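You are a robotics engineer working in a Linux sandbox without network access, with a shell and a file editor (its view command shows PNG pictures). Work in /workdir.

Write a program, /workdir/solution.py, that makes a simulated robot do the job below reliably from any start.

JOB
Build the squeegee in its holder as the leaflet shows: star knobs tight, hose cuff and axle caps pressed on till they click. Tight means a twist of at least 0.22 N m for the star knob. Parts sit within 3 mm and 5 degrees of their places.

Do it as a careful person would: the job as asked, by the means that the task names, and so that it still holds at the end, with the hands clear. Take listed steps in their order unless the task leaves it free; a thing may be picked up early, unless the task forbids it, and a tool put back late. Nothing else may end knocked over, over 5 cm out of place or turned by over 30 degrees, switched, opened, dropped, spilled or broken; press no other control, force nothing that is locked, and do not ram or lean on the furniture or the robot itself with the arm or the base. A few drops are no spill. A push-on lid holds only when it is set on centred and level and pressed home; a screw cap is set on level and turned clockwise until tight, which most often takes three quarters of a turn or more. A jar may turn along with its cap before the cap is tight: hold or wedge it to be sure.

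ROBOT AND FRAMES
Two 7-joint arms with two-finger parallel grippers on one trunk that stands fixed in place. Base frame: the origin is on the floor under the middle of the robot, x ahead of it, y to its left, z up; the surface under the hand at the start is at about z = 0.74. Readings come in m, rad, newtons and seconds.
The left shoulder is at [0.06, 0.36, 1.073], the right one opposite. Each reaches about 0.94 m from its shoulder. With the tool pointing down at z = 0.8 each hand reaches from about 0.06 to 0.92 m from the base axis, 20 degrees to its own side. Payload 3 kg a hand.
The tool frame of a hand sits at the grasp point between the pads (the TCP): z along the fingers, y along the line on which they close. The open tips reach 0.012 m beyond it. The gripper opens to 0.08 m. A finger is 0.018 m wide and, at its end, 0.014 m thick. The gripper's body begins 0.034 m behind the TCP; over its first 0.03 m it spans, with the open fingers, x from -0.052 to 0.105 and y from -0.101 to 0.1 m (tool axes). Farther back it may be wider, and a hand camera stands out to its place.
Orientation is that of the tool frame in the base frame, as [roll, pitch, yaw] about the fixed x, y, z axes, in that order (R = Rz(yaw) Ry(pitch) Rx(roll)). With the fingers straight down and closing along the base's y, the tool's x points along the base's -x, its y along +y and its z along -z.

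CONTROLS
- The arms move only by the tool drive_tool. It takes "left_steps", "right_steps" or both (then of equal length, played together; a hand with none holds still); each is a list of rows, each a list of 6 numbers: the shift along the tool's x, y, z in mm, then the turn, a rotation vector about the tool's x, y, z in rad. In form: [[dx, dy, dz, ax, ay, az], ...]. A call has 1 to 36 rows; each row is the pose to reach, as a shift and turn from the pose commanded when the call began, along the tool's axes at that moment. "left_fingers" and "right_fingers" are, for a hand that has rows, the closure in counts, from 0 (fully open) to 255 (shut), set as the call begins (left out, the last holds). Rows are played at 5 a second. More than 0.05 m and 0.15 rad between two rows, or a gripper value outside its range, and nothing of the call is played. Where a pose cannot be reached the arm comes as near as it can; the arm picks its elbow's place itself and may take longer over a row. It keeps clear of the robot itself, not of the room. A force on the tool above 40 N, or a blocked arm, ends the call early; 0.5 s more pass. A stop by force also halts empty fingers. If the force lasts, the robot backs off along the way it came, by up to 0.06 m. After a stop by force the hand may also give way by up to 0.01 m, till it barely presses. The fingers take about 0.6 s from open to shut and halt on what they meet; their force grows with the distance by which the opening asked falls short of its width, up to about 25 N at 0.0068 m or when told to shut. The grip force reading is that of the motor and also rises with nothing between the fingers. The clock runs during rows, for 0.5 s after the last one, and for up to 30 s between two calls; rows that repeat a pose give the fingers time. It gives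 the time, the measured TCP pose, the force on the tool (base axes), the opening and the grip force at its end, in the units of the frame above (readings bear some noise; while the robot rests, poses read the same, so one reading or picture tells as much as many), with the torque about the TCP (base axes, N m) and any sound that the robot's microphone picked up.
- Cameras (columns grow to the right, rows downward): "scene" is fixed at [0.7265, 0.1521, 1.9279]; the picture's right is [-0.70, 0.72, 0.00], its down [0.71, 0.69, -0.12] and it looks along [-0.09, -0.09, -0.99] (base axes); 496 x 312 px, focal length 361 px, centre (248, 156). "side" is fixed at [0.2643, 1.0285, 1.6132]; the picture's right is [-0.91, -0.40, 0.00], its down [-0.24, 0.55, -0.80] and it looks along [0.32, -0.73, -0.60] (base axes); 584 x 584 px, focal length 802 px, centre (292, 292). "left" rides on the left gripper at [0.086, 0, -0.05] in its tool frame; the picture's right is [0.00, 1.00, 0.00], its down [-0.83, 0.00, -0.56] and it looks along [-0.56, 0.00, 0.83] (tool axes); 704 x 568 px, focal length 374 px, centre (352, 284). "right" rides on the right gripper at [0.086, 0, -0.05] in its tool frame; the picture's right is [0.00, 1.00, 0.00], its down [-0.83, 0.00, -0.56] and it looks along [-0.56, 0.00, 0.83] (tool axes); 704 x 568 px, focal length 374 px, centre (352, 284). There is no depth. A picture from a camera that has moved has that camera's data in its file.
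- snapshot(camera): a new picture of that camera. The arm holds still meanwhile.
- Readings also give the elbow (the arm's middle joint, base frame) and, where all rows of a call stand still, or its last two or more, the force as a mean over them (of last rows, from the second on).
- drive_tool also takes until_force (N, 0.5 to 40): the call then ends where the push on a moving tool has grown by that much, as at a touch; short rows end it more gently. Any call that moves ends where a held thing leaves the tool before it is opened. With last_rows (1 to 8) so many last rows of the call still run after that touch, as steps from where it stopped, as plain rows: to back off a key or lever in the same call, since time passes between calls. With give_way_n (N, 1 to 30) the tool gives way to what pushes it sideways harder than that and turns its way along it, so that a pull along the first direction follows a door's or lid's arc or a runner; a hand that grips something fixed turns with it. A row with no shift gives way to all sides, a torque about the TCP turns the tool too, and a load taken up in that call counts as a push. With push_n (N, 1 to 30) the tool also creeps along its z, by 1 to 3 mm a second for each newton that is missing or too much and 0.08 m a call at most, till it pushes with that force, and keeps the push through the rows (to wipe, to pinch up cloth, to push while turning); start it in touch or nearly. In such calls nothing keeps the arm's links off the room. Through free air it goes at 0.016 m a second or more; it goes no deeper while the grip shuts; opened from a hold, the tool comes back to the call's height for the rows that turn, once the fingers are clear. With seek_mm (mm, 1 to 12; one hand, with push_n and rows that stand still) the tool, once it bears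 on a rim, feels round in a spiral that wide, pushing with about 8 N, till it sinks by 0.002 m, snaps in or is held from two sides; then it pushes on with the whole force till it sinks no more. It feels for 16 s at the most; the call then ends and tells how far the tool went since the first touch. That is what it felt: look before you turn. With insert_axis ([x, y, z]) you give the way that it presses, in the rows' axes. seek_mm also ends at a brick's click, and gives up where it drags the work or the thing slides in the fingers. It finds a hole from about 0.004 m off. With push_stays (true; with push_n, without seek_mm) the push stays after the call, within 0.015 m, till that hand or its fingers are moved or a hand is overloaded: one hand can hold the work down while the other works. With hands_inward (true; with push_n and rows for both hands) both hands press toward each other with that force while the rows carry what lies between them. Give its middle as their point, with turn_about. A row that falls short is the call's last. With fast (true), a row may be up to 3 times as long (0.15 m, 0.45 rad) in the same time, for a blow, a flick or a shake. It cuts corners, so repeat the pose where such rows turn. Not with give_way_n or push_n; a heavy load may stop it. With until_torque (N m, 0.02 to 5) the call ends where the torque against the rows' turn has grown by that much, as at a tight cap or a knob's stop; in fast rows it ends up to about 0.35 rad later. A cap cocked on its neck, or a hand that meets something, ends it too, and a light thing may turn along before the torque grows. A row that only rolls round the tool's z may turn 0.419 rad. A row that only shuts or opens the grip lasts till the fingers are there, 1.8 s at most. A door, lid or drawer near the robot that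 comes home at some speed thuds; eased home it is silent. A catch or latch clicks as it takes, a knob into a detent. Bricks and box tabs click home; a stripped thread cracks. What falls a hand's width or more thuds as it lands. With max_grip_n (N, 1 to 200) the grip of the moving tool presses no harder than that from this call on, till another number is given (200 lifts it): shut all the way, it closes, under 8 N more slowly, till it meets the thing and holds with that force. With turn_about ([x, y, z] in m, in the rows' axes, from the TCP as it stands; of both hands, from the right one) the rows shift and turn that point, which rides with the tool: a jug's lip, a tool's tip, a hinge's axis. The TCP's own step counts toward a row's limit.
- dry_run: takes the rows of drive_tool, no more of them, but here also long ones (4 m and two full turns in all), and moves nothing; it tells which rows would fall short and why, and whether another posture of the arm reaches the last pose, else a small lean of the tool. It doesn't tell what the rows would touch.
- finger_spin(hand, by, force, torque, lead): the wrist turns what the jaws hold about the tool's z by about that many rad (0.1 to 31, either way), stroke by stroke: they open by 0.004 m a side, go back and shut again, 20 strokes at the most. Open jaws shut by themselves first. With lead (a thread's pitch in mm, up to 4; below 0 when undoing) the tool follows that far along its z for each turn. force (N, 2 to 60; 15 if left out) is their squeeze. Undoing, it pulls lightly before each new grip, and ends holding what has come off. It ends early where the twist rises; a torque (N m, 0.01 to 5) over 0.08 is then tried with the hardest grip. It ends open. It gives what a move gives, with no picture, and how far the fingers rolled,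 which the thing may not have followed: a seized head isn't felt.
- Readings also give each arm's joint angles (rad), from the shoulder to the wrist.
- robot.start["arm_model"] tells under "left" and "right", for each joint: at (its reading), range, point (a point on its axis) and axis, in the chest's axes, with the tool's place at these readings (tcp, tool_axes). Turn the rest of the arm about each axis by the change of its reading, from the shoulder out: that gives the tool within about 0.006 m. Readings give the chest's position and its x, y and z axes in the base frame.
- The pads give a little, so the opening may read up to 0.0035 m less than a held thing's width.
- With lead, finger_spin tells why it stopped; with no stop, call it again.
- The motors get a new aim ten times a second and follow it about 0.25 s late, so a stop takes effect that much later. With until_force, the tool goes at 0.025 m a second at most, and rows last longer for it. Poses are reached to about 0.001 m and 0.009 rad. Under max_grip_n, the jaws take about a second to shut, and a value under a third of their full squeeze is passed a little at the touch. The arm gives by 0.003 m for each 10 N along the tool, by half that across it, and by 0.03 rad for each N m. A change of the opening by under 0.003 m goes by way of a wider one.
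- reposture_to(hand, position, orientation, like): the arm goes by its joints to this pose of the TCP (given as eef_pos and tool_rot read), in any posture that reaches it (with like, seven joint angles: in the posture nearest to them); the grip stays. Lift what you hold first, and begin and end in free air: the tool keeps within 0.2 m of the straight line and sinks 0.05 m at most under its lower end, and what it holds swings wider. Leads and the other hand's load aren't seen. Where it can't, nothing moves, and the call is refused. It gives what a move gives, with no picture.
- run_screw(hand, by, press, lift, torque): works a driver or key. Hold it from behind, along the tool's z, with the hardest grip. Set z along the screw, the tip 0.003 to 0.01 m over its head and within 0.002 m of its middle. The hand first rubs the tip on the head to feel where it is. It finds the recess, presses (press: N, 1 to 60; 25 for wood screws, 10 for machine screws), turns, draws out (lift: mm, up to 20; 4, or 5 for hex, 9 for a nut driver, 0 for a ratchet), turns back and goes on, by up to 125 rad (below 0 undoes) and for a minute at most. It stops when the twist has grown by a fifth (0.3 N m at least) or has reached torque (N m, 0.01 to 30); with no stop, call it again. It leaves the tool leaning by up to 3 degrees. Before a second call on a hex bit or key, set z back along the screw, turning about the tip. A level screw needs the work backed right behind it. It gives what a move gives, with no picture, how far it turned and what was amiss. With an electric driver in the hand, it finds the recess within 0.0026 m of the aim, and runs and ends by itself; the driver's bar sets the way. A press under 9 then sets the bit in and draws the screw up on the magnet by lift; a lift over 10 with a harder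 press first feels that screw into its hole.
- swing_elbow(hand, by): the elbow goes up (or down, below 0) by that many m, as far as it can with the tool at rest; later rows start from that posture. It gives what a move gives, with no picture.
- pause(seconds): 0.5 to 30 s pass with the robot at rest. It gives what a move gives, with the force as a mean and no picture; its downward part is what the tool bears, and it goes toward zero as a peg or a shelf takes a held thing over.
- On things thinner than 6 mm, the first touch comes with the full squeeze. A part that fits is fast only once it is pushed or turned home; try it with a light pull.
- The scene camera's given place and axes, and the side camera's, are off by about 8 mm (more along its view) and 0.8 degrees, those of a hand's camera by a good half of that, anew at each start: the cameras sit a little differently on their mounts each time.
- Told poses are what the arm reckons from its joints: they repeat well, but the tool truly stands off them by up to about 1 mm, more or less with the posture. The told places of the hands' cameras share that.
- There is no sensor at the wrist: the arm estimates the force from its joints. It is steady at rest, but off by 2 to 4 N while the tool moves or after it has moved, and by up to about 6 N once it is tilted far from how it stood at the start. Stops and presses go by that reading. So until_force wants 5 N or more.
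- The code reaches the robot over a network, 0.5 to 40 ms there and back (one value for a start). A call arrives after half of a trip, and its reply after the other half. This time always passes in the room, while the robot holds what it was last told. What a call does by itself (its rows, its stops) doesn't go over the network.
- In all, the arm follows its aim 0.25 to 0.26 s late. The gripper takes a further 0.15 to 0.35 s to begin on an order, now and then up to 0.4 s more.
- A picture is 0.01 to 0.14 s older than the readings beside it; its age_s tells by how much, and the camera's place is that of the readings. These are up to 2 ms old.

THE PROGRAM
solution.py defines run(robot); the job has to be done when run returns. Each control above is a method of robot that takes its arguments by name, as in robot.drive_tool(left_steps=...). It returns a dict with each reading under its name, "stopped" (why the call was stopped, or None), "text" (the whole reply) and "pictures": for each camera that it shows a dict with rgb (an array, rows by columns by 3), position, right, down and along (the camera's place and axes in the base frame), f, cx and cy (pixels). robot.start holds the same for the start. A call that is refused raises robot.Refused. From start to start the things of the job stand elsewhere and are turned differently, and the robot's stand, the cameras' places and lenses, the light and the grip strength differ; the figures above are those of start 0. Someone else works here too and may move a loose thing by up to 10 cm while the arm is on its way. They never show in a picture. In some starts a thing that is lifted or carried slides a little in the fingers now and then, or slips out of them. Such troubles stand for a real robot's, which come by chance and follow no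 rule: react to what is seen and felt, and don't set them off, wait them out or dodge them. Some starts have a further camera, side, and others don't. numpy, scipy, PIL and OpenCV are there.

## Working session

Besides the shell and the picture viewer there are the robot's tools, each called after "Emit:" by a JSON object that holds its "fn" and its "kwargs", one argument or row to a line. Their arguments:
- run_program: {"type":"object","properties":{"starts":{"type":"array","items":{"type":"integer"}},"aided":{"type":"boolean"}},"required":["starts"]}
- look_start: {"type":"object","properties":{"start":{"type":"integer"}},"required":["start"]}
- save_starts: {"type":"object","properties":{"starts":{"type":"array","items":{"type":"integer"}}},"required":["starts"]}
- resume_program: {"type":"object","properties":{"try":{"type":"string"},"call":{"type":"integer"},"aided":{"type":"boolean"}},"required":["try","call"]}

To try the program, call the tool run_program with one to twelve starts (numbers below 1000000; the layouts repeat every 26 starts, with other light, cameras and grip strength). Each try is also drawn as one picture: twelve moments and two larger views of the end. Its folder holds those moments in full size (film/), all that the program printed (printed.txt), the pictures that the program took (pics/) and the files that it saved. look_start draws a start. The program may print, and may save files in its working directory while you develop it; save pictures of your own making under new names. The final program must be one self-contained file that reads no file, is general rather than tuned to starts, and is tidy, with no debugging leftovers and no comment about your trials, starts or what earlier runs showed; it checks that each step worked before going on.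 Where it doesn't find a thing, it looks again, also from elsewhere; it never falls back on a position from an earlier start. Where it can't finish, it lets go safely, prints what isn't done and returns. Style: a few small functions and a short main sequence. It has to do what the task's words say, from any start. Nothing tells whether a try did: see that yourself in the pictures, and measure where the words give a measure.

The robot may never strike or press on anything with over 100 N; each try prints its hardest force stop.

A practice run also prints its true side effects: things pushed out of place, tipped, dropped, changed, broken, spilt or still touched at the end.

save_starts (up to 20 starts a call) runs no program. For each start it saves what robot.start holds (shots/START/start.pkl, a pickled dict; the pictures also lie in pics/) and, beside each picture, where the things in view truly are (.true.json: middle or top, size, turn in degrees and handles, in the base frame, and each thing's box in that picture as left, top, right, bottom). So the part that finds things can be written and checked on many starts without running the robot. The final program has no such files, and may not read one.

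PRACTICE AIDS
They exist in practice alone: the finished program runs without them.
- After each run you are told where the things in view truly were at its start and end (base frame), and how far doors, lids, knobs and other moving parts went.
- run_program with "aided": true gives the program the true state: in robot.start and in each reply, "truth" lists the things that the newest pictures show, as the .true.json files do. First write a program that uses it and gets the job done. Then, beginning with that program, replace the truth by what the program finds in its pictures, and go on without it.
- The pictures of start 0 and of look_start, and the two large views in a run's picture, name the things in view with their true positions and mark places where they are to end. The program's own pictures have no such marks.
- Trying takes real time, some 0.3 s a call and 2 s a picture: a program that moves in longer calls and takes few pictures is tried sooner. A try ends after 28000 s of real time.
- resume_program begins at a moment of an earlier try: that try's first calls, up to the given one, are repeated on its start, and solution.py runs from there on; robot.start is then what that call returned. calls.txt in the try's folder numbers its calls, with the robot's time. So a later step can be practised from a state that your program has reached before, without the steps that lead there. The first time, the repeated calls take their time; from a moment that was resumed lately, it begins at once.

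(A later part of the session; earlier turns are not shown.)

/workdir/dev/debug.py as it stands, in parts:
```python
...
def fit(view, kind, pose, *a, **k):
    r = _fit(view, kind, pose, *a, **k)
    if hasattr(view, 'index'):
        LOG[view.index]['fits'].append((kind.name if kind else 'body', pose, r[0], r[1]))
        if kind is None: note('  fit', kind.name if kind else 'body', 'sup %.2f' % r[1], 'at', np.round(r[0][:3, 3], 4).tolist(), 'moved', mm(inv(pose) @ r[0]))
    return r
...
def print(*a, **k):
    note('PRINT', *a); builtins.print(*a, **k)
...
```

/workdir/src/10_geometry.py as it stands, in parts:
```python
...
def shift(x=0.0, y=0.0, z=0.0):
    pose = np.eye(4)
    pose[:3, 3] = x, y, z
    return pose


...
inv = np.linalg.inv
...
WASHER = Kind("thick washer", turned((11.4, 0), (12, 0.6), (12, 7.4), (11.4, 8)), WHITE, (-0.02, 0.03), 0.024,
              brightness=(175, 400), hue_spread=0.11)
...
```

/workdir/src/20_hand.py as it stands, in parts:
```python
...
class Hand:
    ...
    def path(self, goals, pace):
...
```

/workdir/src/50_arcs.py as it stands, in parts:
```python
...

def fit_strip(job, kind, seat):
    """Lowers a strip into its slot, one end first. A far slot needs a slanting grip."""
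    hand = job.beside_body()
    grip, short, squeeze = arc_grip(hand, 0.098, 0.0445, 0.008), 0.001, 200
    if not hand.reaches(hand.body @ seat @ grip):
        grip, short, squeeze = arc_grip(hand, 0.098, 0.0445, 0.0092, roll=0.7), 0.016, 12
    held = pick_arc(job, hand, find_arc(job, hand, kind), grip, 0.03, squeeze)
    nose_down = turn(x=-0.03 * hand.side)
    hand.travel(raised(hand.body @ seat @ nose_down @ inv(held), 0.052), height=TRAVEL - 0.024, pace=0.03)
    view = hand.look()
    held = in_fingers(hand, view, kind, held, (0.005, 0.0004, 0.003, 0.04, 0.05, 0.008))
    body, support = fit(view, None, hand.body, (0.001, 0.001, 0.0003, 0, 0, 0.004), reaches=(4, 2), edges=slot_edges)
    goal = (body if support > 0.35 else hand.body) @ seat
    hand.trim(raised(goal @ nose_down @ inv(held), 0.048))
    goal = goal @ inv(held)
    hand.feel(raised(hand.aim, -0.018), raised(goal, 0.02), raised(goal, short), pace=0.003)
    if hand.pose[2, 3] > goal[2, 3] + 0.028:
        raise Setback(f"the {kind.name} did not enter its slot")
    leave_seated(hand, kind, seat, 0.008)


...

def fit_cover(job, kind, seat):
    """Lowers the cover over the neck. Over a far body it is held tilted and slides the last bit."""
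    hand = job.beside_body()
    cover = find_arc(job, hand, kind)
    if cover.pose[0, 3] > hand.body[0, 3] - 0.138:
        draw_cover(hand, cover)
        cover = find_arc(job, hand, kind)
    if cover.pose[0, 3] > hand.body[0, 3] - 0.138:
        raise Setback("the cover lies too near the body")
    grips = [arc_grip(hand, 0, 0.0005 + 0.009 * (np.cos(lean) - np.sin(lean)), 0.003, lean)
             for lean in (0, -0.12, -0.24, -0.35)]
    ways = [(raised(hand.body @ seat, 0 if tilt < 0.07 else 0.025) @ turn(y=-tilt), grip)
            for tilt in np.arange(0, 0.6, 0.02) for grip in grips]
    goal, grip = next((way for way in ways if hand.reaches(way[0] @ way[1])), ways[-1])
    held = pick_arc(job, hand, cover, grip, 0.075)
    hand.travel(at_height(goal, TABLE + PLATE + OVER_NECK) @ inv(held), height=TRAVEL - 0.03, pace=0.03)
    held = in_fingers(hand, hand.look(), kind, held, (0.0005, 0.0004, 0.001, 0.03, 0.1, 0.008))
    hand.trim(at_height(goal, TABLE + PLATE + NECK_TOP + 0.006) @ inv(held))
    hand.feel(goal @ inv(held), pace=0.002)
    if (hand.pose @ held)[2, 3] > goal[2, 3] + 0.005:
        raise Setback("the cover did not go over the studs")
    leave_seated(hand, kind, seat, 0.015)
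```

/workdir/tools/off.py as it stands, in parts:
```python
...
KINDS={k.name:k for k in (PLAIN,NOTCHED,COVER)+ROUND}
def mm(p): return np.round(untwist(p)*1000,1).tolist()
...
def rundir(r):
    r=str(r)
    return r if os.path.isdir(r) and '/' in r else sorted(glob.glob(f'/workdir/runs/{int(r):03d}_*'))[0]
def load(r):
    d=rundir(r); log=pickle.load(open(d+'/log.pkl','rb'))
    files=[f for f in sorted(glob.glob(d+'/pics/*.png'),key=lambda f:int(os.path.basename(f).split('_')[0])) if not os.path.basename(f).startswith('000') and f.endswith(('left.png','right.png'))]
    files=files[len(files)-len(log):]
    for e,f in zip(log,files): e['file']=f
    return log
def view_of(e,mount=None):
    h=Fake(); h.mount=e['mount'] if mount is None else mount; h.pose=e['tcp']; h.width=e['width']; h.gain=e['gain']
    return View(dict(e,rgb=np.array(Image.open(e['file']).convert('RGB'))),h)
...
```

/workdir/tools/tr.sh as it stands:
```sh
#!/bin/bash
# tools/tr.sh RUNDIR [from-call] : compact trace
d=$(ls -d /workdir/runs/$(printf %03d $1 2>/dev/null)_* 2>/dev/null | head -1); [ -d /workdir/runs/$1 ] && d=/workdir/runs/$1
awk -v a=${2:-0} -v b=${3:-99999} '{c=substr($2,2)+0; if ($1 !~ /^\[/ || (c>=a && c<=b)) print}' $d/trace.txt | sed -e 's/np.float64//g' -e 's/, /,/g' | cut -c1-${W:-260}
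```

View /tmp/a.png

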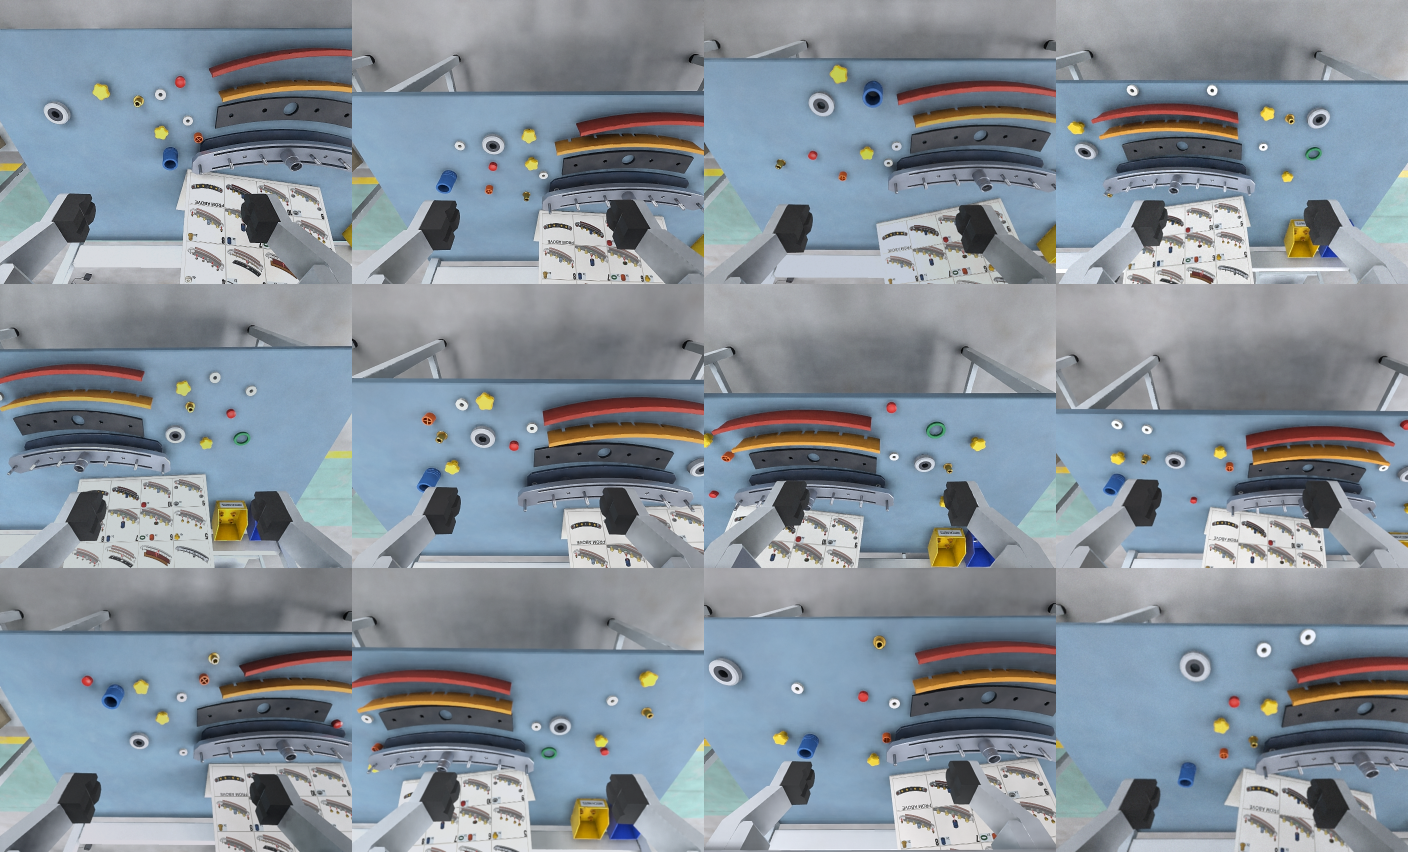

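```bash
cd /workdir && grep -nE "STEP|ONBODY|HELD|PRINT" runs/019_start3/trace.txt | cut -c1-170 | sed -n '22,60p'; grep -n "STEP 11" runs/019_start3/trace.txt | head -2
```

```text
270:[254 c137 v36 552] ONBODY is_seated thick washer 0.97 [0.2, 0.1, 2.0, -2.5, 0.7, -21.7]
271:[254 c137 v36 552] STEP 11 debris grid
281:[268 c145 v38 580] HELD debris grid 0.7 [-1.7, -1.0, 0.7, 0.5, -5.2, 1.9]
289:[278 c153 v39 624] ONBODY is_seated debris grid 0.5 [0.9, 1.7, 5.6, -9.5, 0.8, 47.1]
291:[278 c153 v39 624] STEP 12 neck seal
301:[295 c160 v40 647] PRINT Setback: the fingers missed the neck seal.
312:[311 c170 v42 674] PRINT Setback: the fingers missed the neck seal.
323:[328 c180 v44 706] PRINT Setback: the fingers missed the neck seal.
334:[344 c190 v46 734] PRINT Setback: the fingers missed the neck seal.
345:[361 c200 v48 762] PRINT Setback: the fingers missed the neck seal.
356:[377 c210 v50 788] PRINT Setback: the fingers missed the neck seal.
361:[386 c215 v51 805] PRINT Not done: neck seal, hose cuff, flanged bush, flanged bush, bumper wheel, bumper wheel, axle cap, axle cap
362:[386 c215 v51 805] PRINT real s 805 cpu 26
271:[254 c137 v36 552] STEP 11 debris grid
```

```bash
cd /workdir && W=230 tools/tr.sh 019_start3 138 162; python3 tools/off.py runs/019_start3 3 3 37 38 39 40 42 36
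```

```text
[258 c138 v36 559] r travel>go 14 w>0.0380  p [0.6731,-0.2717,0.8079] miss [-0.3,0.3,0.1,1.8,-2.8,-2.7] F [-0.6,0.4,0.1] T [-0.13,0.04,-0.2] w 0.0378 0.0 
[259 c140 v37 562] r trim>go 3 w>0.0380  p [0.6729,-0.2709,0.7767] miss [-0.3,-0.0,-0.1,1.8,-2.8,-4.5] F [0.3,0.3,2.3] T [-0.23,0.05,-0.29] w 0.0378 0.1 
[260 c141 v37 564] r pick_round>trim 2   p [0.6734,-0.2709,0.7768] miss [-0.0,-0.0,-0.2,1.9,-5.8,-1.0] F [-1.7,1.6,0.3] T [-0.25,-0.02,-0.25] w 0.0378 0.1 
[262 c142 v37 566] r pick_round>feel 5  {'until_force': 6} p [0.6728,-0.2704,0.7622] miss [-0.4,0.5,-0.6,1.8,-2.8,-2.5] F [-0.7,0.4,1.2] T [0.01,0.13,-0.23] w 0.0378 0.0 
[263 c143 v37 567] r take>grip 1 w>0.0000 {'max_grip_n': 200} p [0.6728,-0.2704,0.7623] miss [-0.4,0.5,-0.5,1.8,-2.8,-2.5] F [-0.6,0.5,1.0] T [-0.02,0.08,-0.21] w 0.0211 33.0 
[268 c144 v37 576] r travel>go 21   p [0.8034,0.0987,0.873] miss [0.0,-0.2,-0.3,4.3,-0.9,-3.2] F [-1.4,1.5,2.2] T [-0.12,-0.02,-0.42] w 0.0211 32.9 
[268 c145 v38 580] HELD debris grid 0.7 [-1.7,-1.0,0.7,0.5,-5.2,1.9]
[269 c146 v38 582] r trim>go 3   p [0.8054,0.0985,0.8648] miss [0.6,-0.1,-0.4,4.3,-0.9,-3.2] F [-0.6,0.6,1.8] T [-0.05,0.11,-0.34] w 0.0211 32.6 
[270 c147 v38 584] r bring>trim 2   p [0.8041,0.0987,0.8652] miss [-0.1,-0.0,-0.4,0.5,-0.9,2.1] F [0.4,1.2,1.2] T [-0.17,0.23,-0.25] w 0.0211 32.6 
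[272 c148 v38 591] r lower>feel 6  {'until_force': 6} p [0.804,0.0992,0.8597] miss [-0.2,0.5,3.5,0.5,-0.9,2.1] F [-0.7,1.8,2.2] T [-0.26,0.11,-0.34] w 0.0211 32.6 stopped in row 6 (right hand): the force on the tool changed by as 
[275 c149 v38 612] r lower>seek 2  {'push_n': 10,'seek_mm': 4} p [0.8034,0.0985,0.8533] miss [-0.6,-0.7,-6.4,8.4,1.7,1.4] F [-0.3,1.0,1.7] T [-0.1,0.04,-0.15] w 0.0211 33.0 the right tool went since the first touch: [-0.0009,-0.00
[276 c150 v38 618] r lower>feel 3  {'until_force': 6} p [0.8032,0.0988,0.856] miss [-0.2,0.3,-0.2,0.0,-0.0,-0.0] F [0.1,1.2,0.5] T [-0.15,0.01,-0.22] w 0.0211 32.7 
[277 c151 v38 621] r let_go>grip 1 w>0.0271 {'max_grip_n': 200} p [0.8032,0.0988,0.856] miss [-0.2,0.3,-0.2,0.0,-0.0,-0.0] F [0.0,0.8,0.7] T [-0.09,0.01,-0.23] w 0.0269 0.1 
[278 c152 v38 623] r let_go>go 4   p [0.8032,0.0991,0.9065] miss [-0.2,0.6,0.3,0.0,-0.0,-0.0] F [0.2,0.4,0.0] T [-0.25,0.06,-0.19] w 0.0269 0.1 
[278 c153 v39 624] ONBODY is_seated debris grid 0.5 [0.9,1.7,5.6,-9.5,0.8,47.1]
[278 c153 v39 624] NOT SEATED debris grid
[278 c153 v39 624] STEP 12 neck seal
[278 c153 v39 624] MARK before 12 neck seal 153
[278 c153 v39 624] PLAN neck seal [0.754 0.494] 0.25 left 0.1
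[278 c153 v39 624] PLAN neck seal [0.754 0.494] 0.25 left 0.1
[283 c154 v39 628] r travel>go 19   p [0.5097,-0.4594,1.0199] miss [-0.1,0.6,-0.1,-3.5,1.0,-2.1] F [0.9,1.2,-0.7] T [-0.22,0.2,-0.05] w 0.0269 0.0 
[286 c155 v39 632] l travel>go 12 w>0.0610  p [0.7535,0.4918,0.7982] miss [-0.3,-2.3,-0.1,-6.8,0.7,-8.5] F [3.6,-0.8,-0.1] T [0.14,0.3,0.02] w 0.0608 0.1 
[288 c157 v40 635] l trim>go 3 w>0.0610  p [0.7542,0.4934,0.7645] miss [0.2,-0.5,-0.3,1.7,-0.7,-0.3] F [3.9,0.3,0.2] T [0.02,0.28,0.06] w 0.0608 0.0 
[288 c158 v40 636] l pick_round>trim 2   p [0.7543,0.4944,0.7647] miss [0.5,0.1,-0.5,3.5,-1.4,-0.6] F [4.4,0.8,-0.7] T [-0.04,0.33,0.06] w 0.0608 0.2 
[290 c159 v40 638] l pick_round>feel 4  {'until_force': 6} p [0.7545,0.4938,0.7532] miss [0.5,-0.1,-0.1,1.7,-0.7,-0.3] F [3.2,-0.5,-0.6] T [0.07,0.26,0.06] w 0.0608 0.1 
[295 c160 v40 647] l take>grip 1 w>0.0000 {'max_grip_n': 5} p [0.7546,0.4938,0.754] miss [0.6,-0.1,0.7,2.1,-2.6,1.7] F [2.6,0.4,2.0] T [-0.06,0.21,-0.01] w 0.0312 4.0 
[295 c160 v40 647] PRINT Setback: the fingers missed the neck seal.
[296 c161 v40 650] l let_go>grip 1 w>0.0392 {'max_grip_n': 200} p [0.7544,0.4939,0.7534] miss [0.4,0.0,0.1,2.1,-2.6,1.7] F [3.6,1.1,-0.1] T [0.03,0.3,0.05] w 0.0398 2.0 
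[298 c162 v40 652] l let_go>go 4   p [0.7543,0.4939,0.8039] miss [0.3,0.0,0.6,1.1,-2.8,1.6] F [2.2,-1.3,0.5] T [0.15,0.13,0.06] w 0.0398 1.7 
```

View /tmp/a.png

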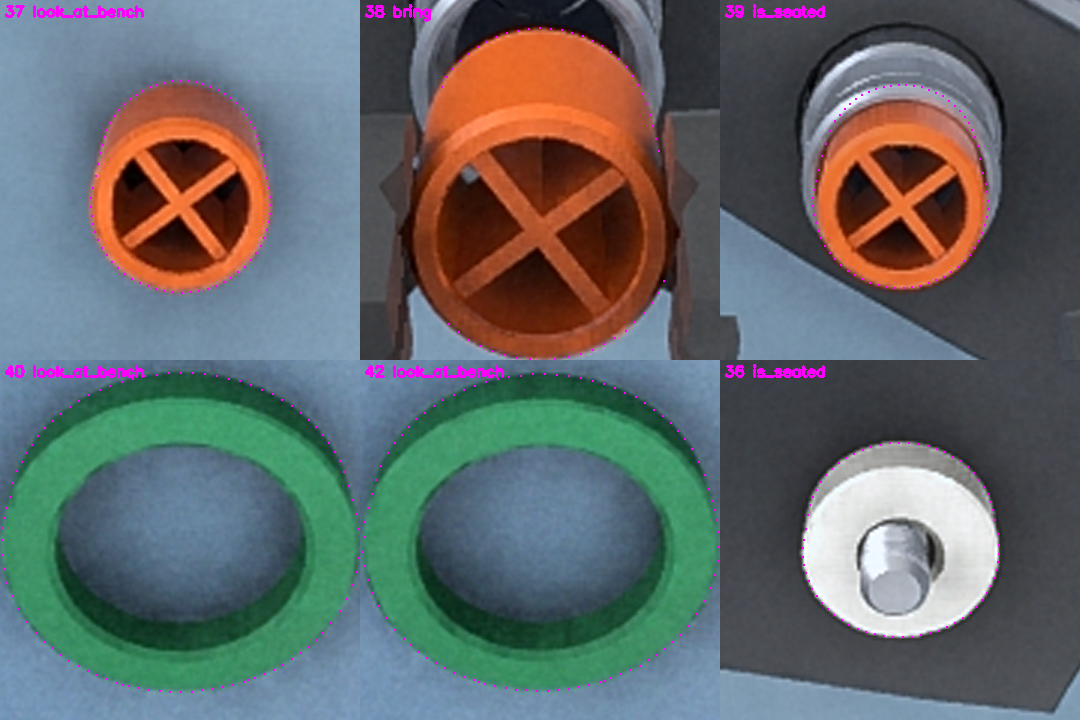

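```bash
cd /workdir && for s in 3 8 12; do echo == $s; grep -B3 -m1 "passed its limit" runs/019_start$s/trace.txt | sed -e 's/, /,/g' | cut -c1-420; done
```

```text
== 3
[304 c165 v41 662] l travel>go 10 w>0.0610  p [0.7559,0.4937,0.7982] miss [0.5,-0.1,-0.1,-0.2,-1.1,6.9] F [2.2,-1.3,0.3] T [0.22,0.14,0.01] w 0.0605 0.1 
[306 c167 v42 665] l trim>go 3 w>0.0610  p [0.7552,0.4935,0.7648] miss [0.1,-0.3,-0.0,2.1,-2.6,7.0] F [1.3,0.1,-1.0] T [0.09,0.06,0.03] w 0.0605 0.0 
[306 c168 v42 666] l pick_round>trim 2   p [0.7552,0.4935,0.7649] miss [0.2,-0.7,0.0,4.2,-5.3,5.0] F [1.7,-1.1,-1.2] T [0.21,0.1,0.06] w 0.0605 0.0 
[308 c169 v42 668] l pick_round>feel 4  {'until_force': 6} p [0.7559,0.4932,0.7536] miss [0.8,-0.6,0.3,1.0,-2.9,-2.1] F [1.4,-1.3,1.3] T [0.27,0.17,0.05] w 0.0605 0.0 stops so far: 1,the hardest at 40 N | stopped in row 4 (left hand): the force on the tool passed its limit at 40 N (the readings are from after the stop); the commanded pose is now the measured one
== 8
[359 c188 v44 638] l put_back>feel 8  {'until_force': 15} p [0.8203,0.0845,0.8999] miss [-0.1,-0.5,-0.1,1.9,3.6,3.1] F [-0.7,1.7,0.5] T [0.0,-0.17,-0.14] w 0.0231 36.1 
[363 c189 v44 645] l travel>go 15   p [0.7575,0.1994,0.7737] miss [-0.4,0.2,0.4,1.7,-2.9,-0.2] F [-0.4,1.9,0.2] T [-0.2,-0.14,-0.05] w 0.0231 35.8 
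[366 c190 v44 649] l put_back>feel 13  {'until_force': 6} p [0.758,0.1991,0.7538] miss [0.1,-0.1,2.5,1.7,-2.9,-0.2] F [-1.3,0.8,3.5] T [-0.04,-0.13,-0.23] w 0.0231 36.3 
[367 c191 v44 650] l let_go>grip 1 w>0.0311 {'max_grip_n': 200} p [0.7585,0.1992,0.7537] miss [0.6,0.0,2.4,-0.3,-3.0,-0.5] F [-0.6,1.5,1.5] T [-0.04,-0.41,-0.17] w 0.0309 0.0 stops so far: 1,the hardest at 40 N | stopped in row 1 (left hand): the force on the tool passed its limit at 40 N (the readings are from after the stop); the commanded pose is now the measured one
== 12
[283 c139 v39 513] r take>grip 1 w>0.0000 {'max_grip_n': 200} p [0.6569,-0.4073,0.7541] miss [-0.1,0.3,0.8,5.4,-2.4,-0.9] F [-0.1,0.4,-0.1] T [-0.1,-0.1,-0.27] w 0.023 36.7 
[288 c140 v39 523] r travel>go 25   p [0.6082,-0.0202,0.7647] miss [-1.5,-0.0,1.4,6.7,-4.1,1.7] F [0.2,0.7,0.4] T [-0.05,0.15,-0.09] w 0.023 37.2 
[290 c141 v39 528] r hand_over>feel 8  {'until_force': 6} p [0.6101,-0.0198,0.7539] miss [0.4,0.4,1.6,-0.8,-1.7,1.2] F [-0.1,0.6,2.5] T [0.04,0.01,-0.22] w 0.023 36.6 
[291 c142 v39 530] r let_go>grip 1 w>0.0310 {'max_grip_n': 200} p [0.6098,-0.02,0.7535] miss [0.1,0.2,1.2,-3.6,-1.0,1.0] F [0.6,0.7,-0.5] T [-0.22,0.12,-0.17] w 0.031 0.3 stops so far: 1,the hardest at 40 N | stopped in row 1 (right hand): the force on the tool passed its limit at 40 N (the readings are from after the stop); the commanded pose is now the measured one
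```

```bash
cd /workdir && W=200 tools/tr.sh 019_start0 29 42 | head -30; python3 tools/off.py runs/019_start0 3 0.7 12 13 14 15 16 17
```

```text
[69 c29 v11 109] LOOSE 17 [('knob',764,-353,0.69),('cap',644,-306,0.89),('bush',688,-400,0.86),('cuff',839,-331,0.83),('wheel',716,-593,0.8),('washer',738,-287,0.79),('washer',672,-349,0.68),('knob',6
[69 c29 v11 109] STEP 0 plain rubber strip
[69 c29 v11 109] MARK before 0 plain rubber strip 29
[72 c30 v11 112] l travel>go 10   p [0.5093,0.46,1.0199] miss [-0.6,0.1,-0.1,1.9,-0.1,2.7] F [0.1,0.6,1.3] T [-0.09,0.13,0.01] w 0.0799 0.1 
[76 c31 v11 116] r travel>go 14 w>0.0800  p [0.6265,-0.0501,1.0] miss [-0.3,0.3,-0.4,-1.5,2.0,1.4] F [0.2,-1.3,0.2] T [-0.09,-0.03,0.01] w 0.0799 0.1 
[81 c33 v12 123] r travel>go 18 w>0.0800  p [0.5985,-0.1768,0.8585] miss [-0.1,-0.1,-0.3,-2.3,1.1,0.2] F [-1.0,0.4,0.6] T [-0.21,-0.24,0.06] w 0.0799 0.0 
[82 c35 v13 127] r pick_arc>go 4 w>0.0300  p [0.5985,-0.1756,0.8169] miss [-0.2,0.1,-0.3,-2.6,-2.2,-2.7] F [-0.5,0.9,1.2] T [-0.19,-0.13,0.09] w 0.0296 0.0 
[84 c36 v13 130] r pick_arc>feel 8  {'until_force': 6} p [0.5987,-0.1754,0.7921] miss [0.0,0.3,-0.1,-2.6,-2.2,-2.7] F [-0.3,0.6,1.5] T [-0.27,-0.19,0.18] w 0.0296 0.1 
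[85 c37 v13 131] r take>grip 1 w>0.0000 {'max_grip_n': 200} p [0.5987,-0.1755,0.7922] miss [0.0,0.2,-0.0,-2.6,-2.2,-2.7] F [-0.2,0.7,1.4] T [-0.29,-0.18,0.17] w 0.0 19.6 
[85 c37 v13 131] PRINT Setback: the fingers missed the plain rubber strip.
[87 c38 v13 132] r let_go>grip 1 w>0.0080 {'max_grip_n': 200} p [0.5987,-0.1754,0.7922] miss [0.0,0.3,-0.0,-2.6,-2.2,-2.7] F [-0.2,0.7,1.4] T [-0.27,-0.19,0.17] w 0.0082 0.1 
[88 c39 v13 135] r let_go>go 4   p [0.5987,-0.1758,0.8422] miss [0.0,-0.1,-0.0,-2.6,-2.2,-2.7] F [-0.3,1.7,0.6] T [-0.43,-0.08,0.1] w 0.0082 0.0 
[92 c40 v13 138] r travel>go 18 w>0.0800  p [0.6264,-0.0503,1.0001] miss [-0.4,0.1,-0.3,-1.5,-1.0,-2.6] F [1.9,-1.3,-0.1] T [0.03,0.19,0.06] w 0.0799 0.2 
[97 c42 v14 145] r travel>go 18 w>0.0800  p [0.6241,-0.1269,0.8579] miss [-0.5,0.0,-0.8,-4.3,0.6,1.5] F [0.2,0.5,0.8] T [-0.04,-0.12,0.03] w 0.0799 0.1 
```

View /tmp/a.png

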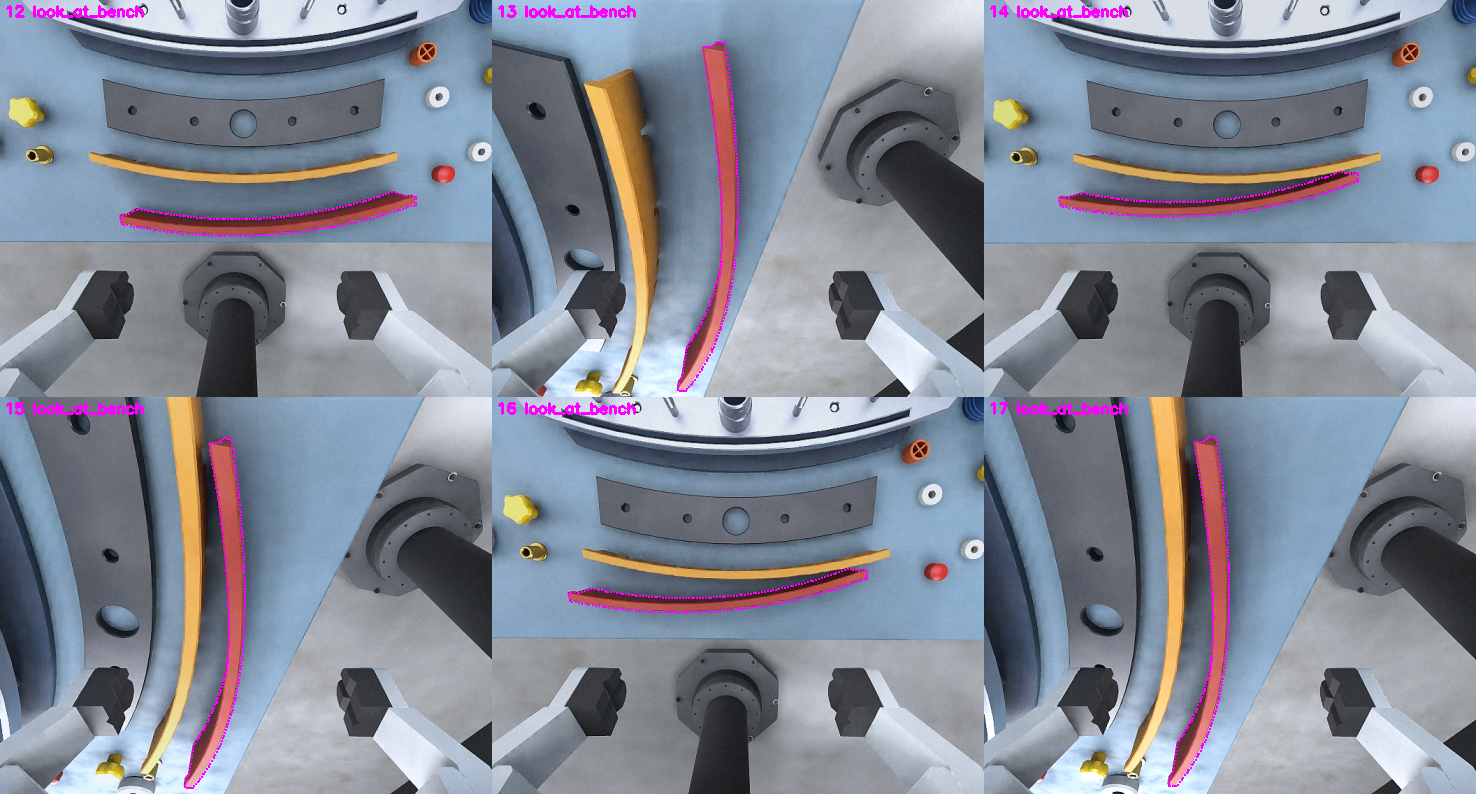

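```bash
cd /workdir && for s in 2 12; do echo == $s; grep -B2 "left the tool" runs/019_start$s/trace.txt | grep -v PRINT | sed -e 's/, /,/g' -e 's/stops so far[^|]*|//' | cut -c1-250; done; grep -c . runs/019_start12/trace.txt; grep "PRINT" runs/019_start12/trace.txt | cut -c1-130
```

```text
== 2
[155 c72 v22 285] l pick_arc>feel 8  {'until_force': 6} p [0.6556,0.0482,0.7554] miss [-0.3,0.0,0.1,-4.1,1.2,0.0] F [-0.7,0.1,0.7] T [0.13,-0.22,-0.04] w 0.075 0.1 
[157 c73 v22 289] l take>grip 1 w>0.0000 {'max_grip_n': 200} p [0.6558,0.0481,0.7553] miss [-0.1,-0.1,0.0,-4.1,1.2,0.0] F [0.7,0.0,0.6] T [0.23,-0.08,-0.11] w 0.0561 43.9 
[159 c74 v22 295] l travel>go 14   p [0.7772,0.0475,0.9074] miss [-28.4,-2.1,42.9,0.1,-5.1,17.8] F [0.1,-1.2,0.5] T [0.13,-0.35,0.08] w 0.0021 0.1 heard: thud | stopped in row 11 (left hand): the held thing left the tool; the commanded pose is now th
== 12
[161 c75 v23 293] l pick_arc>feel 8  {'until_force': 6} p [0.7028,0.0495,0.7562] miss [-0.4,-0.3,0.0,-1.1,1.4,3.4] F [0.2,0.5,0.8] T [0.01,-0.14,0.15] w 0.075 0.0 
[163 c76 v23 296] l take>grip 1 w>0.0000 {'max_grip_n': 200} p [0.7029,0.0496,0.7563] miss [-0.3,-0.2,0.1,-3.1,1.3,5.4] F [0.5,0.7,0.2] T [0.02,-0.06,0.04] w 0.056 36.8 
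[165 c77 v23 300] l travel>go 14   p [0.7054,0.0501,0.8955] miss [-146.0,-1.7,29.8,-10.3,169.3,72.0] F [1.3,0.8,1.0] T [-0.03,-0.14,0.11] w 0.0 28.2 heard: thud | stopped in row 7 (left hand): the held thing left the tool; the commanded pose is now t
--
[197 c93 v28 348] l pick_arc>feel 8  {'until_force': 6} p [0.6606,-0.0137,0.7564] miss [-0.6,0.5,0.0,4.0,0.4,-3.1] F [0.1,0.6,0.8] T [0.07,-0.02,0.19] w 0.075 0.0 
[198 c94 v28 353] l take>grip 1 w>0.0000 {'max_grip_n': 200} p [0.6608,-0.0136,0.7565] miss [-0.4,0.6,0.1,3.1,4.3,-2.5] F [-1.0,0.0,1.8] T [0.23,-0.1,0.24] w 0.056 37.8 
[201 c95 v28 359] l travel>go 16   p [0.7717,0.0238,0.9006] miss [-79.8,-28.9,34.9,-1.2,80.0,92.0] F [0.5,-0.8,0.9] T [0.02,-0.14,0.13] w 0.0 28.5 heard: thud | stopped in row 11 (left hand): the held thing left the tool; the commanded pose is now th
--
[218 c103 v30 389] l pick_arc>feel 8  {'until_force': 6} p [0.6465,-0.018,0.7564] miss [-0.3,0.2,0.2,0.3,-5.3,-4.7] F [-0.1,0.2,0.3] T [-0.06,-0.08,0.09] w 0.0747 0.1 
[220 c104 v30 392] l take>grip 1 w>0.0000 {'max_grip_n': 200} p [0.6463,-0.018,0.7563] miss [-0.5,0.2,0.1,0.3,-5.3,-4.7] F [1.1,0.0,2.2] T [0.05,-0.02,0.12] w 0.056 36.5 
[222 c105 v30 397] l travel>go 17   p [0.6622,-0.0116,0.902] miss [-189.2,-63.9,36.3,-16.0,168.4,244.2] F [2.2,1.3,-2.3] T [-0.21,-0.03,0.0] w 0.0017 0.1 stopped in row 7 (left hand): the held thing left the tool; the commanded pose is now the measur
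--
[324 c157 v42 580] l pick_round>feel 4  {'until_force': 6} p [0.6099,-0.0186,0.7542] miss [-0.2,0.0,0.2,-2.4,-0.8,0.5] F [0.1,1.2,1.4] T [-0.09,0.0,0.1] w 0.0401 0.0 stops so far: 1,the hardest at 40 N
[325 c158 v42 582] l take>grip 1 w>0.0000 {'max_grip_n': 200} p [0.6099,-0.0185,0.7542] miss [-0.2,0.1,0.2,-2.4,-0.8,0.5] F [0.1,1.2,0.7] T [-0.1,0.01,0.12] w 0.0226 36.7 stops so far: 1,the hardest at 40 N
[328 c159 v42 587] l travel>go 20   p [0.8006,0.131,0.9299] miss [-69.3,-55.0,65.0,-1.8,10.8,-103.3] F [0.1,0.1,0.5] T [0.04,-0.13,0.1] w 0.0 28.9 heard: thud |  stopped in row 15 (left hand): the held thing left the tool; the commanded pose is now t
--
[496 c242 v64 850] l pick_round>feel 4  {'until_force': 6} p [0.6998,0.0501,0.7544] miss [0.1,0.0,0.4,3.6,-0.6,-2.2] F [0.0,1.1,0.3] T [-0.12,0.0,0.1] w 0.0401 0.0 stops so far: 1,the hardest at 40 N
[497 c243 v64 853] l take>grip 1 w>0.0000 {'max_grip_n': 200} p [0.6998,0.0502,0.7544] miss [0.1,0.1,0.4,-4.9,2.4,-2.0] F [0.8,0.9,0.8] T [-0.06,0.15,0.05] w 0.0226 36.6 stops so far: 1,the hardest at 40 N
[500 c244 v64 859] l travel>go 15   p [0.788,0.0867,0.9283] miss [-69.1,-24.4,63.4,0.9,13.4,-59.1] F [1.8,2.2,0.0] T [-0.22,0.12,0.04] w 0.0 27.7 heard: thud |  stopped in row 11 (left hand): the held thing left the tool; the commanded pose is now th
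416
[165 c77 v23 300] PRINT Setback: the left hand was stopped: stopped in row 7 (left hand): the held thing left the tool; the comman
[180 c85 v26 326] PRINT Setback: the clamp cover is not where it was.
[201 c95 v28 359] PRINT Setback: the left hand was stopped: stopped in row 11 (left hand): the held thing left the tool; the comma
[222 c105 v30 397] PRINT Setback: the left hand was stopped: stopped in row 7 (left hand): the held thing left the tool; the comma
[241 c115 v34 430] PRINT Setback: the clamp cover is not where it was.
[301 c146 v40 545] PRINT Setback: a thick washer is not where it was.
[328 c159 v42 587] PRINT Setback: the left hand was stopped: stopped in row 15 (left hand): the held thing left the tool; the comm
[417 c203 v52 736] PRINT Setback: a thick washer is not where it was.
[455 c221 v58 793] PRINT Setback: a thick washer is not where it was.
[500 c244 v64 859] PRINT Setback: the left hand was stopped: stopped in row 11 (left hand): the held thing left the tool; the comm
[547 c268 v71 922] PRINT Setback: the thick washer has slid in the fingers.
[596 c290 v77 978] PRINT Setback: a thick washer is not where it was.
[634 c308 v83 1021] PRINT Setback: a thick washer is not where it was.
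[643 c313 v84 1029] PRINT Not done: thick washer, thick washer, thick washer, star knob, star knob, star knob, star knob, debris g
[643 c313 v84 1029] PRINT real s 1029 cpu 52
```

```bash
cd /workdir
cat > /tmp/w.py <<'E'
import sys; sys.path.insert(0,'/workdir/tools')
from off import *
import re
for r in ('019_start1','019_start2','019_start3','019_start8','019_start12'):
    log=load('/workdir/runs/'+r)
    for i,e in enumerate(log):
        if e['tag'] not in ('bring','fit_strip','fit_cover'): continue
        v=view_of(e); n,g,p,s=[f for f in e['fits'] if f[0]!='body'][0]
        k=KINDS[n]
        sp={'bring':(0.002, 0.0006, 0.002, 0.005, 0.02, 0.02),'fit_strip':(0.005, 0.0004, 0.003, 0.04, 0.05, 0.008),'fit_cover':(0.0005, 0.0004, 0.001, 0.03, 0.1, 0.008)}[e['tag']]
        out=[]
        for kk in [k]+([replace(k,contrast=(2,0,-1.3))] if k is WASHER else []):
            q,sup=fit(v,kk,g,sp,e['tcp']); out+=[round(float(sup),2), mm(inv(e['tcp'])@q@inv(g)@e['tcp'])]
        # what a real slide would read
        q,sup=fit(v,kk,e['tcp']@shift(z=-0.005)@inv(e['tcp'])@g,sp,e['tcp']); out+=['off5',round(float(sup),2),mm(inv(e['tcp'])@q@inv(g)@e['tcp'])[2]]
        print(r[4:],i,n.split()[0],round(float(s),2),*out)
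E
python3 /tmp/w.py | cut -c1-170
```

```text
start1 14 plain 0.66 0.67 [-0.2, -0.6, -0.2, -12.6, -4.6, 1.7] off5 0.64 -0.3
start1 18 notched 0.43 0.43 [0.0, -1.1, -4.0, -44.4, 57.2, 4.9] off5 0.4 -7.7
start1 21 notched 0.75 0.75 [-0.2, -1.0, 0.4, 7.8, -2.8, -1.7] off5 0.74 -0.2
start1 26 clamp 0.64 0.64 [0.0, -0.2, 0.7, 3.0, -2.1, 0.5] off5 0.36 -2.4
start1 29 thick 0.03 0.74 [0.2, 0.2, -0.2, -0.2, -1.5, -0.8] 0.73 [-0.1, 0.3, 0.0, -0.1, -3.6, -0.5] off5 0.37 -5.9
start1 32 thick 0.1 0.7 [0.3, 0.2, -0.6, -0.1, -6.1, 0.0] 0.79 [0.2, 0.1, -0.6, 0.0, -5.8, -0.4] off5 0.0 -5.0
start1 35 thick 0.02 0.52 [0.3, 0.1, -0.6, -0.1, -3.5, -0.2] 0.84 [0.1, 0.1, -0.4, -0.2, -8.1, -0.4] off5 0.29 -6.1
start1 38 thick 0.1 0.62 [0.7, 0.3, -0.3, -0.1, -2.4, -0.4] 0.84 [0.4, 0.5, -0.0, -0.5, -7.2, -1.4] off5 0.17 -5.6
start1 41 thick 0.07 0.59 [0.7, 0.1, -0.3, -0.2, 0.2, 0.1] 0.91 [0.3, 0.1, -0.0, -0.1, -5.2, 0.8] off5 0.17 -5.6
start1 44 thick 0.02 0.55 [0.4, 0.0, -0.1, -0.3, -3.3, -0.6] 0.86 [0.3, -0.1, -0.0, 0.2, -4.5, 0.4] off5 0.39 -5.8
start2 14 plain 0.64 0.66 [-0.3, -0.7, 0.6, 14.3, -3.3, -8.5] off5 0.39 -3.0
start2 18 notched 0.7 0.7 [-0.3, -0.4, -0.6, 2.7, -1.3, -9.7] off5 0.75 -1.1
start2 27 clamp 0.82 0.82 [0.0, 0.5, 0.7, -1.7, 2.9, -2.4] off5 0.29 -2.1
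start2 30 thick 0.07 0.59 [0.7, -0.2, -1.3, 0.3, -6.0, 1.0] 0.82 [0.6, -0.1, -1.2, -0.3, -7.1, 0.1] off5 0.4 -6.5
start2 33 thick 0.03 0.44 [0.9, -0.1, -1.3, 0.1, -10.3, 0.6] 0.82 [0.6, -0.1, -1.0, -0.1, -14.3, -0.1] off5 0.4 -6.6
start2 36 thick 0.06 0.51 [1.2, -0.3, -1.3, -0.0, -10.7, -0.2] 0.77 [1.1, -0.3, -1.3, 0.4, -10.6, 0.5] off5 0.37 -6.3
start2 39 thick 0.02 0.4 [2.8, -0.3, -2.3, 0.5, -19.4, 0.6] 0.7 [0.5, -0.3, -1.1, -0.3, -3.8, 0.0] off5 0.39 -6.2
start2 42 thick 0.04 0.47 [2.1, 0.4, -1.4, 0.1, -15.7, 0.8] 0.74 [1.3, 0.2, -1.0, -0.8, -7.5, -0.4] off5 0.35 -6.0
start2 45 thick 0.05 0.53 [0.9, -0.1, -1.4, 0.3, -9.5, 0.1] 0.84 [0.6, -0.1, -1.1, -0.2, -12.5, -0.6] off5 0.37 -6.5
start3 14 plain 0.56 0.59 [-0.1, -0.3, 1.0, 2.8, -10.6, -1.7] off5 0.6 0.2
start3 18 notched 0.56 0.56 [-0.3, 0.2, 1.2, 2.6, -11.2, -2.8] off5 0.6 0.8
start3 23 clamp 0.62 0.65 [-0.0, 0.0, 0.5, 24.1, 3.7, -1.4] off5 0.44 -2.1
start3 26 thick 0.52 0.66 [0.7, 0.4, -0.5, -0.1, -4.5, -0.1] 0.91 [0.6, 0.4, -0.5, -0.1, -5.3, -0.1] off5 0.29 -6.2
start3 29 thick 0.63 0.75 [0.6, 0.3, -0.5, -0.2, -9.2, -0.4] 0.86 [0.6, 0.3, -0.6, -0.4, -5.8, -0.1] off5 0.36 -6.2
start3 32 thick 0.51 0.84 [0.4, 0.4, -0.8, -0.3, -5.6, -0.1] 0.95 [0.2, 0.4, -0.6, -0.7, -7.0, -1.2] off5 0.36 -6.3
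start3 35 thick 0.53 0.75 [1.1, -0.7, -1.2, 0.4, -0.6, 1.0] 0.91 [1.0, -0.7, -1.1, 0.1, -4.0, 0.2] off5 0.4 -6.0
start3 38 debris 0.7 0.7 [-1.7, -1.0, 0.7, 0.5, -5.2, 1.9] off5 0.15 -2.4
start8 14 plain 0.71 0.71 [-0.2, -0.2, -0.5, -0.3, 59.6, 10.6] off5 0.68 -0.6
start8 17 plain 0.68 0.68 [-0.7, 0.5, -0.5, 2.2, 31.0, 5.3] off5 0.69 -0.6
start8 21 notched 0.79 0.79 [-0.1, -0.6, -0.6, 10.0, -1.4, -1.1] off5 0.78 -0.6
start8 26 clamp 0.67 0.67 [0.0, -0.1, 1.5, -9.3, -3.0, 2.1] off5 0.09 -4.4
start8 29 thick 0.01 0.53 [0.8, -0.0, -0.8, -0.1, -7.6, -0.6] 0.76 [0.7, -0.1, -0.7, -0.2, -10.4, -0.3] off5 0.33 -6.0
start8 32 thick 0.0 0.63 [1.0, -0.0, -1.0, 0.2, -7.8, 0.7] 0.78 [0.7, 0.0, -0.7, -0.2, -13.5, -1.0] off5 0.16 -5.8
start8 35 thick 0.0 0.59 [1.3, -0.0, -1.3, 0.1, -8.9, 0.5] 0.77 [1.1, -0.0, -1.2, -0.3, -12.6, -0.1] off5 0.28 -6.2
start8 38 thick 0.0 0.51 [1.3, -0.1, -1.2, 0.1, -10.9, -0.2] 0.8 [1.2, -0.1, -1.1, -0.2, -12.1, -0.6] off5 0.31 -6.1
start8 41 thick 0.0 0.51 [0.8, -0.1, -1.2, 0.2, -8.8, 0.8] 0.83 [0.5, -0.1, -0.9, -0.0, -14.2, -0.9] off5 0.14 -6.1
start8 44 thick 0.0 0.54 [1.5, -0.1, -1.0, 0.2, -9.8, 0.2] 0.72 [1.3, -0.0, -0.8, 0.2, -14.3, -0.2] off5 0.26 -5.8
start12 14 plain 0.74 0.74 [0.4, -0.3, -0.1, -17.7, -0.4, -0.1] off5 0.8 -0.9
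start12 18 notched 0.71 0.71 [-0.1, -0.3, -0.2, -8.4, 0.5, 2.1] off5 0.72 -1.4
start12 37 clamp 0.23 0.79 [0.0, -0.1, 1.0, -1.0, -1.5, 2.5] off5 0.14 -5.3
start12 46 thick 0.28 0.66 [1.1, 0.2, -1.1, -0.2, -1.7, 0.0] 0.91 [0.9, 0.2, -0.9, 0.1, -6.5, -0.9] off5 0.36 -6.1
start12 71 thick 0.01 0.57 [0.7, 0.1, -1.3, -0.0, -2.1, 0.3] 0.82 [0.7, 0.2, -1.3, -0.1, -2.7, -0.3] off5 0.33 -6.4
```

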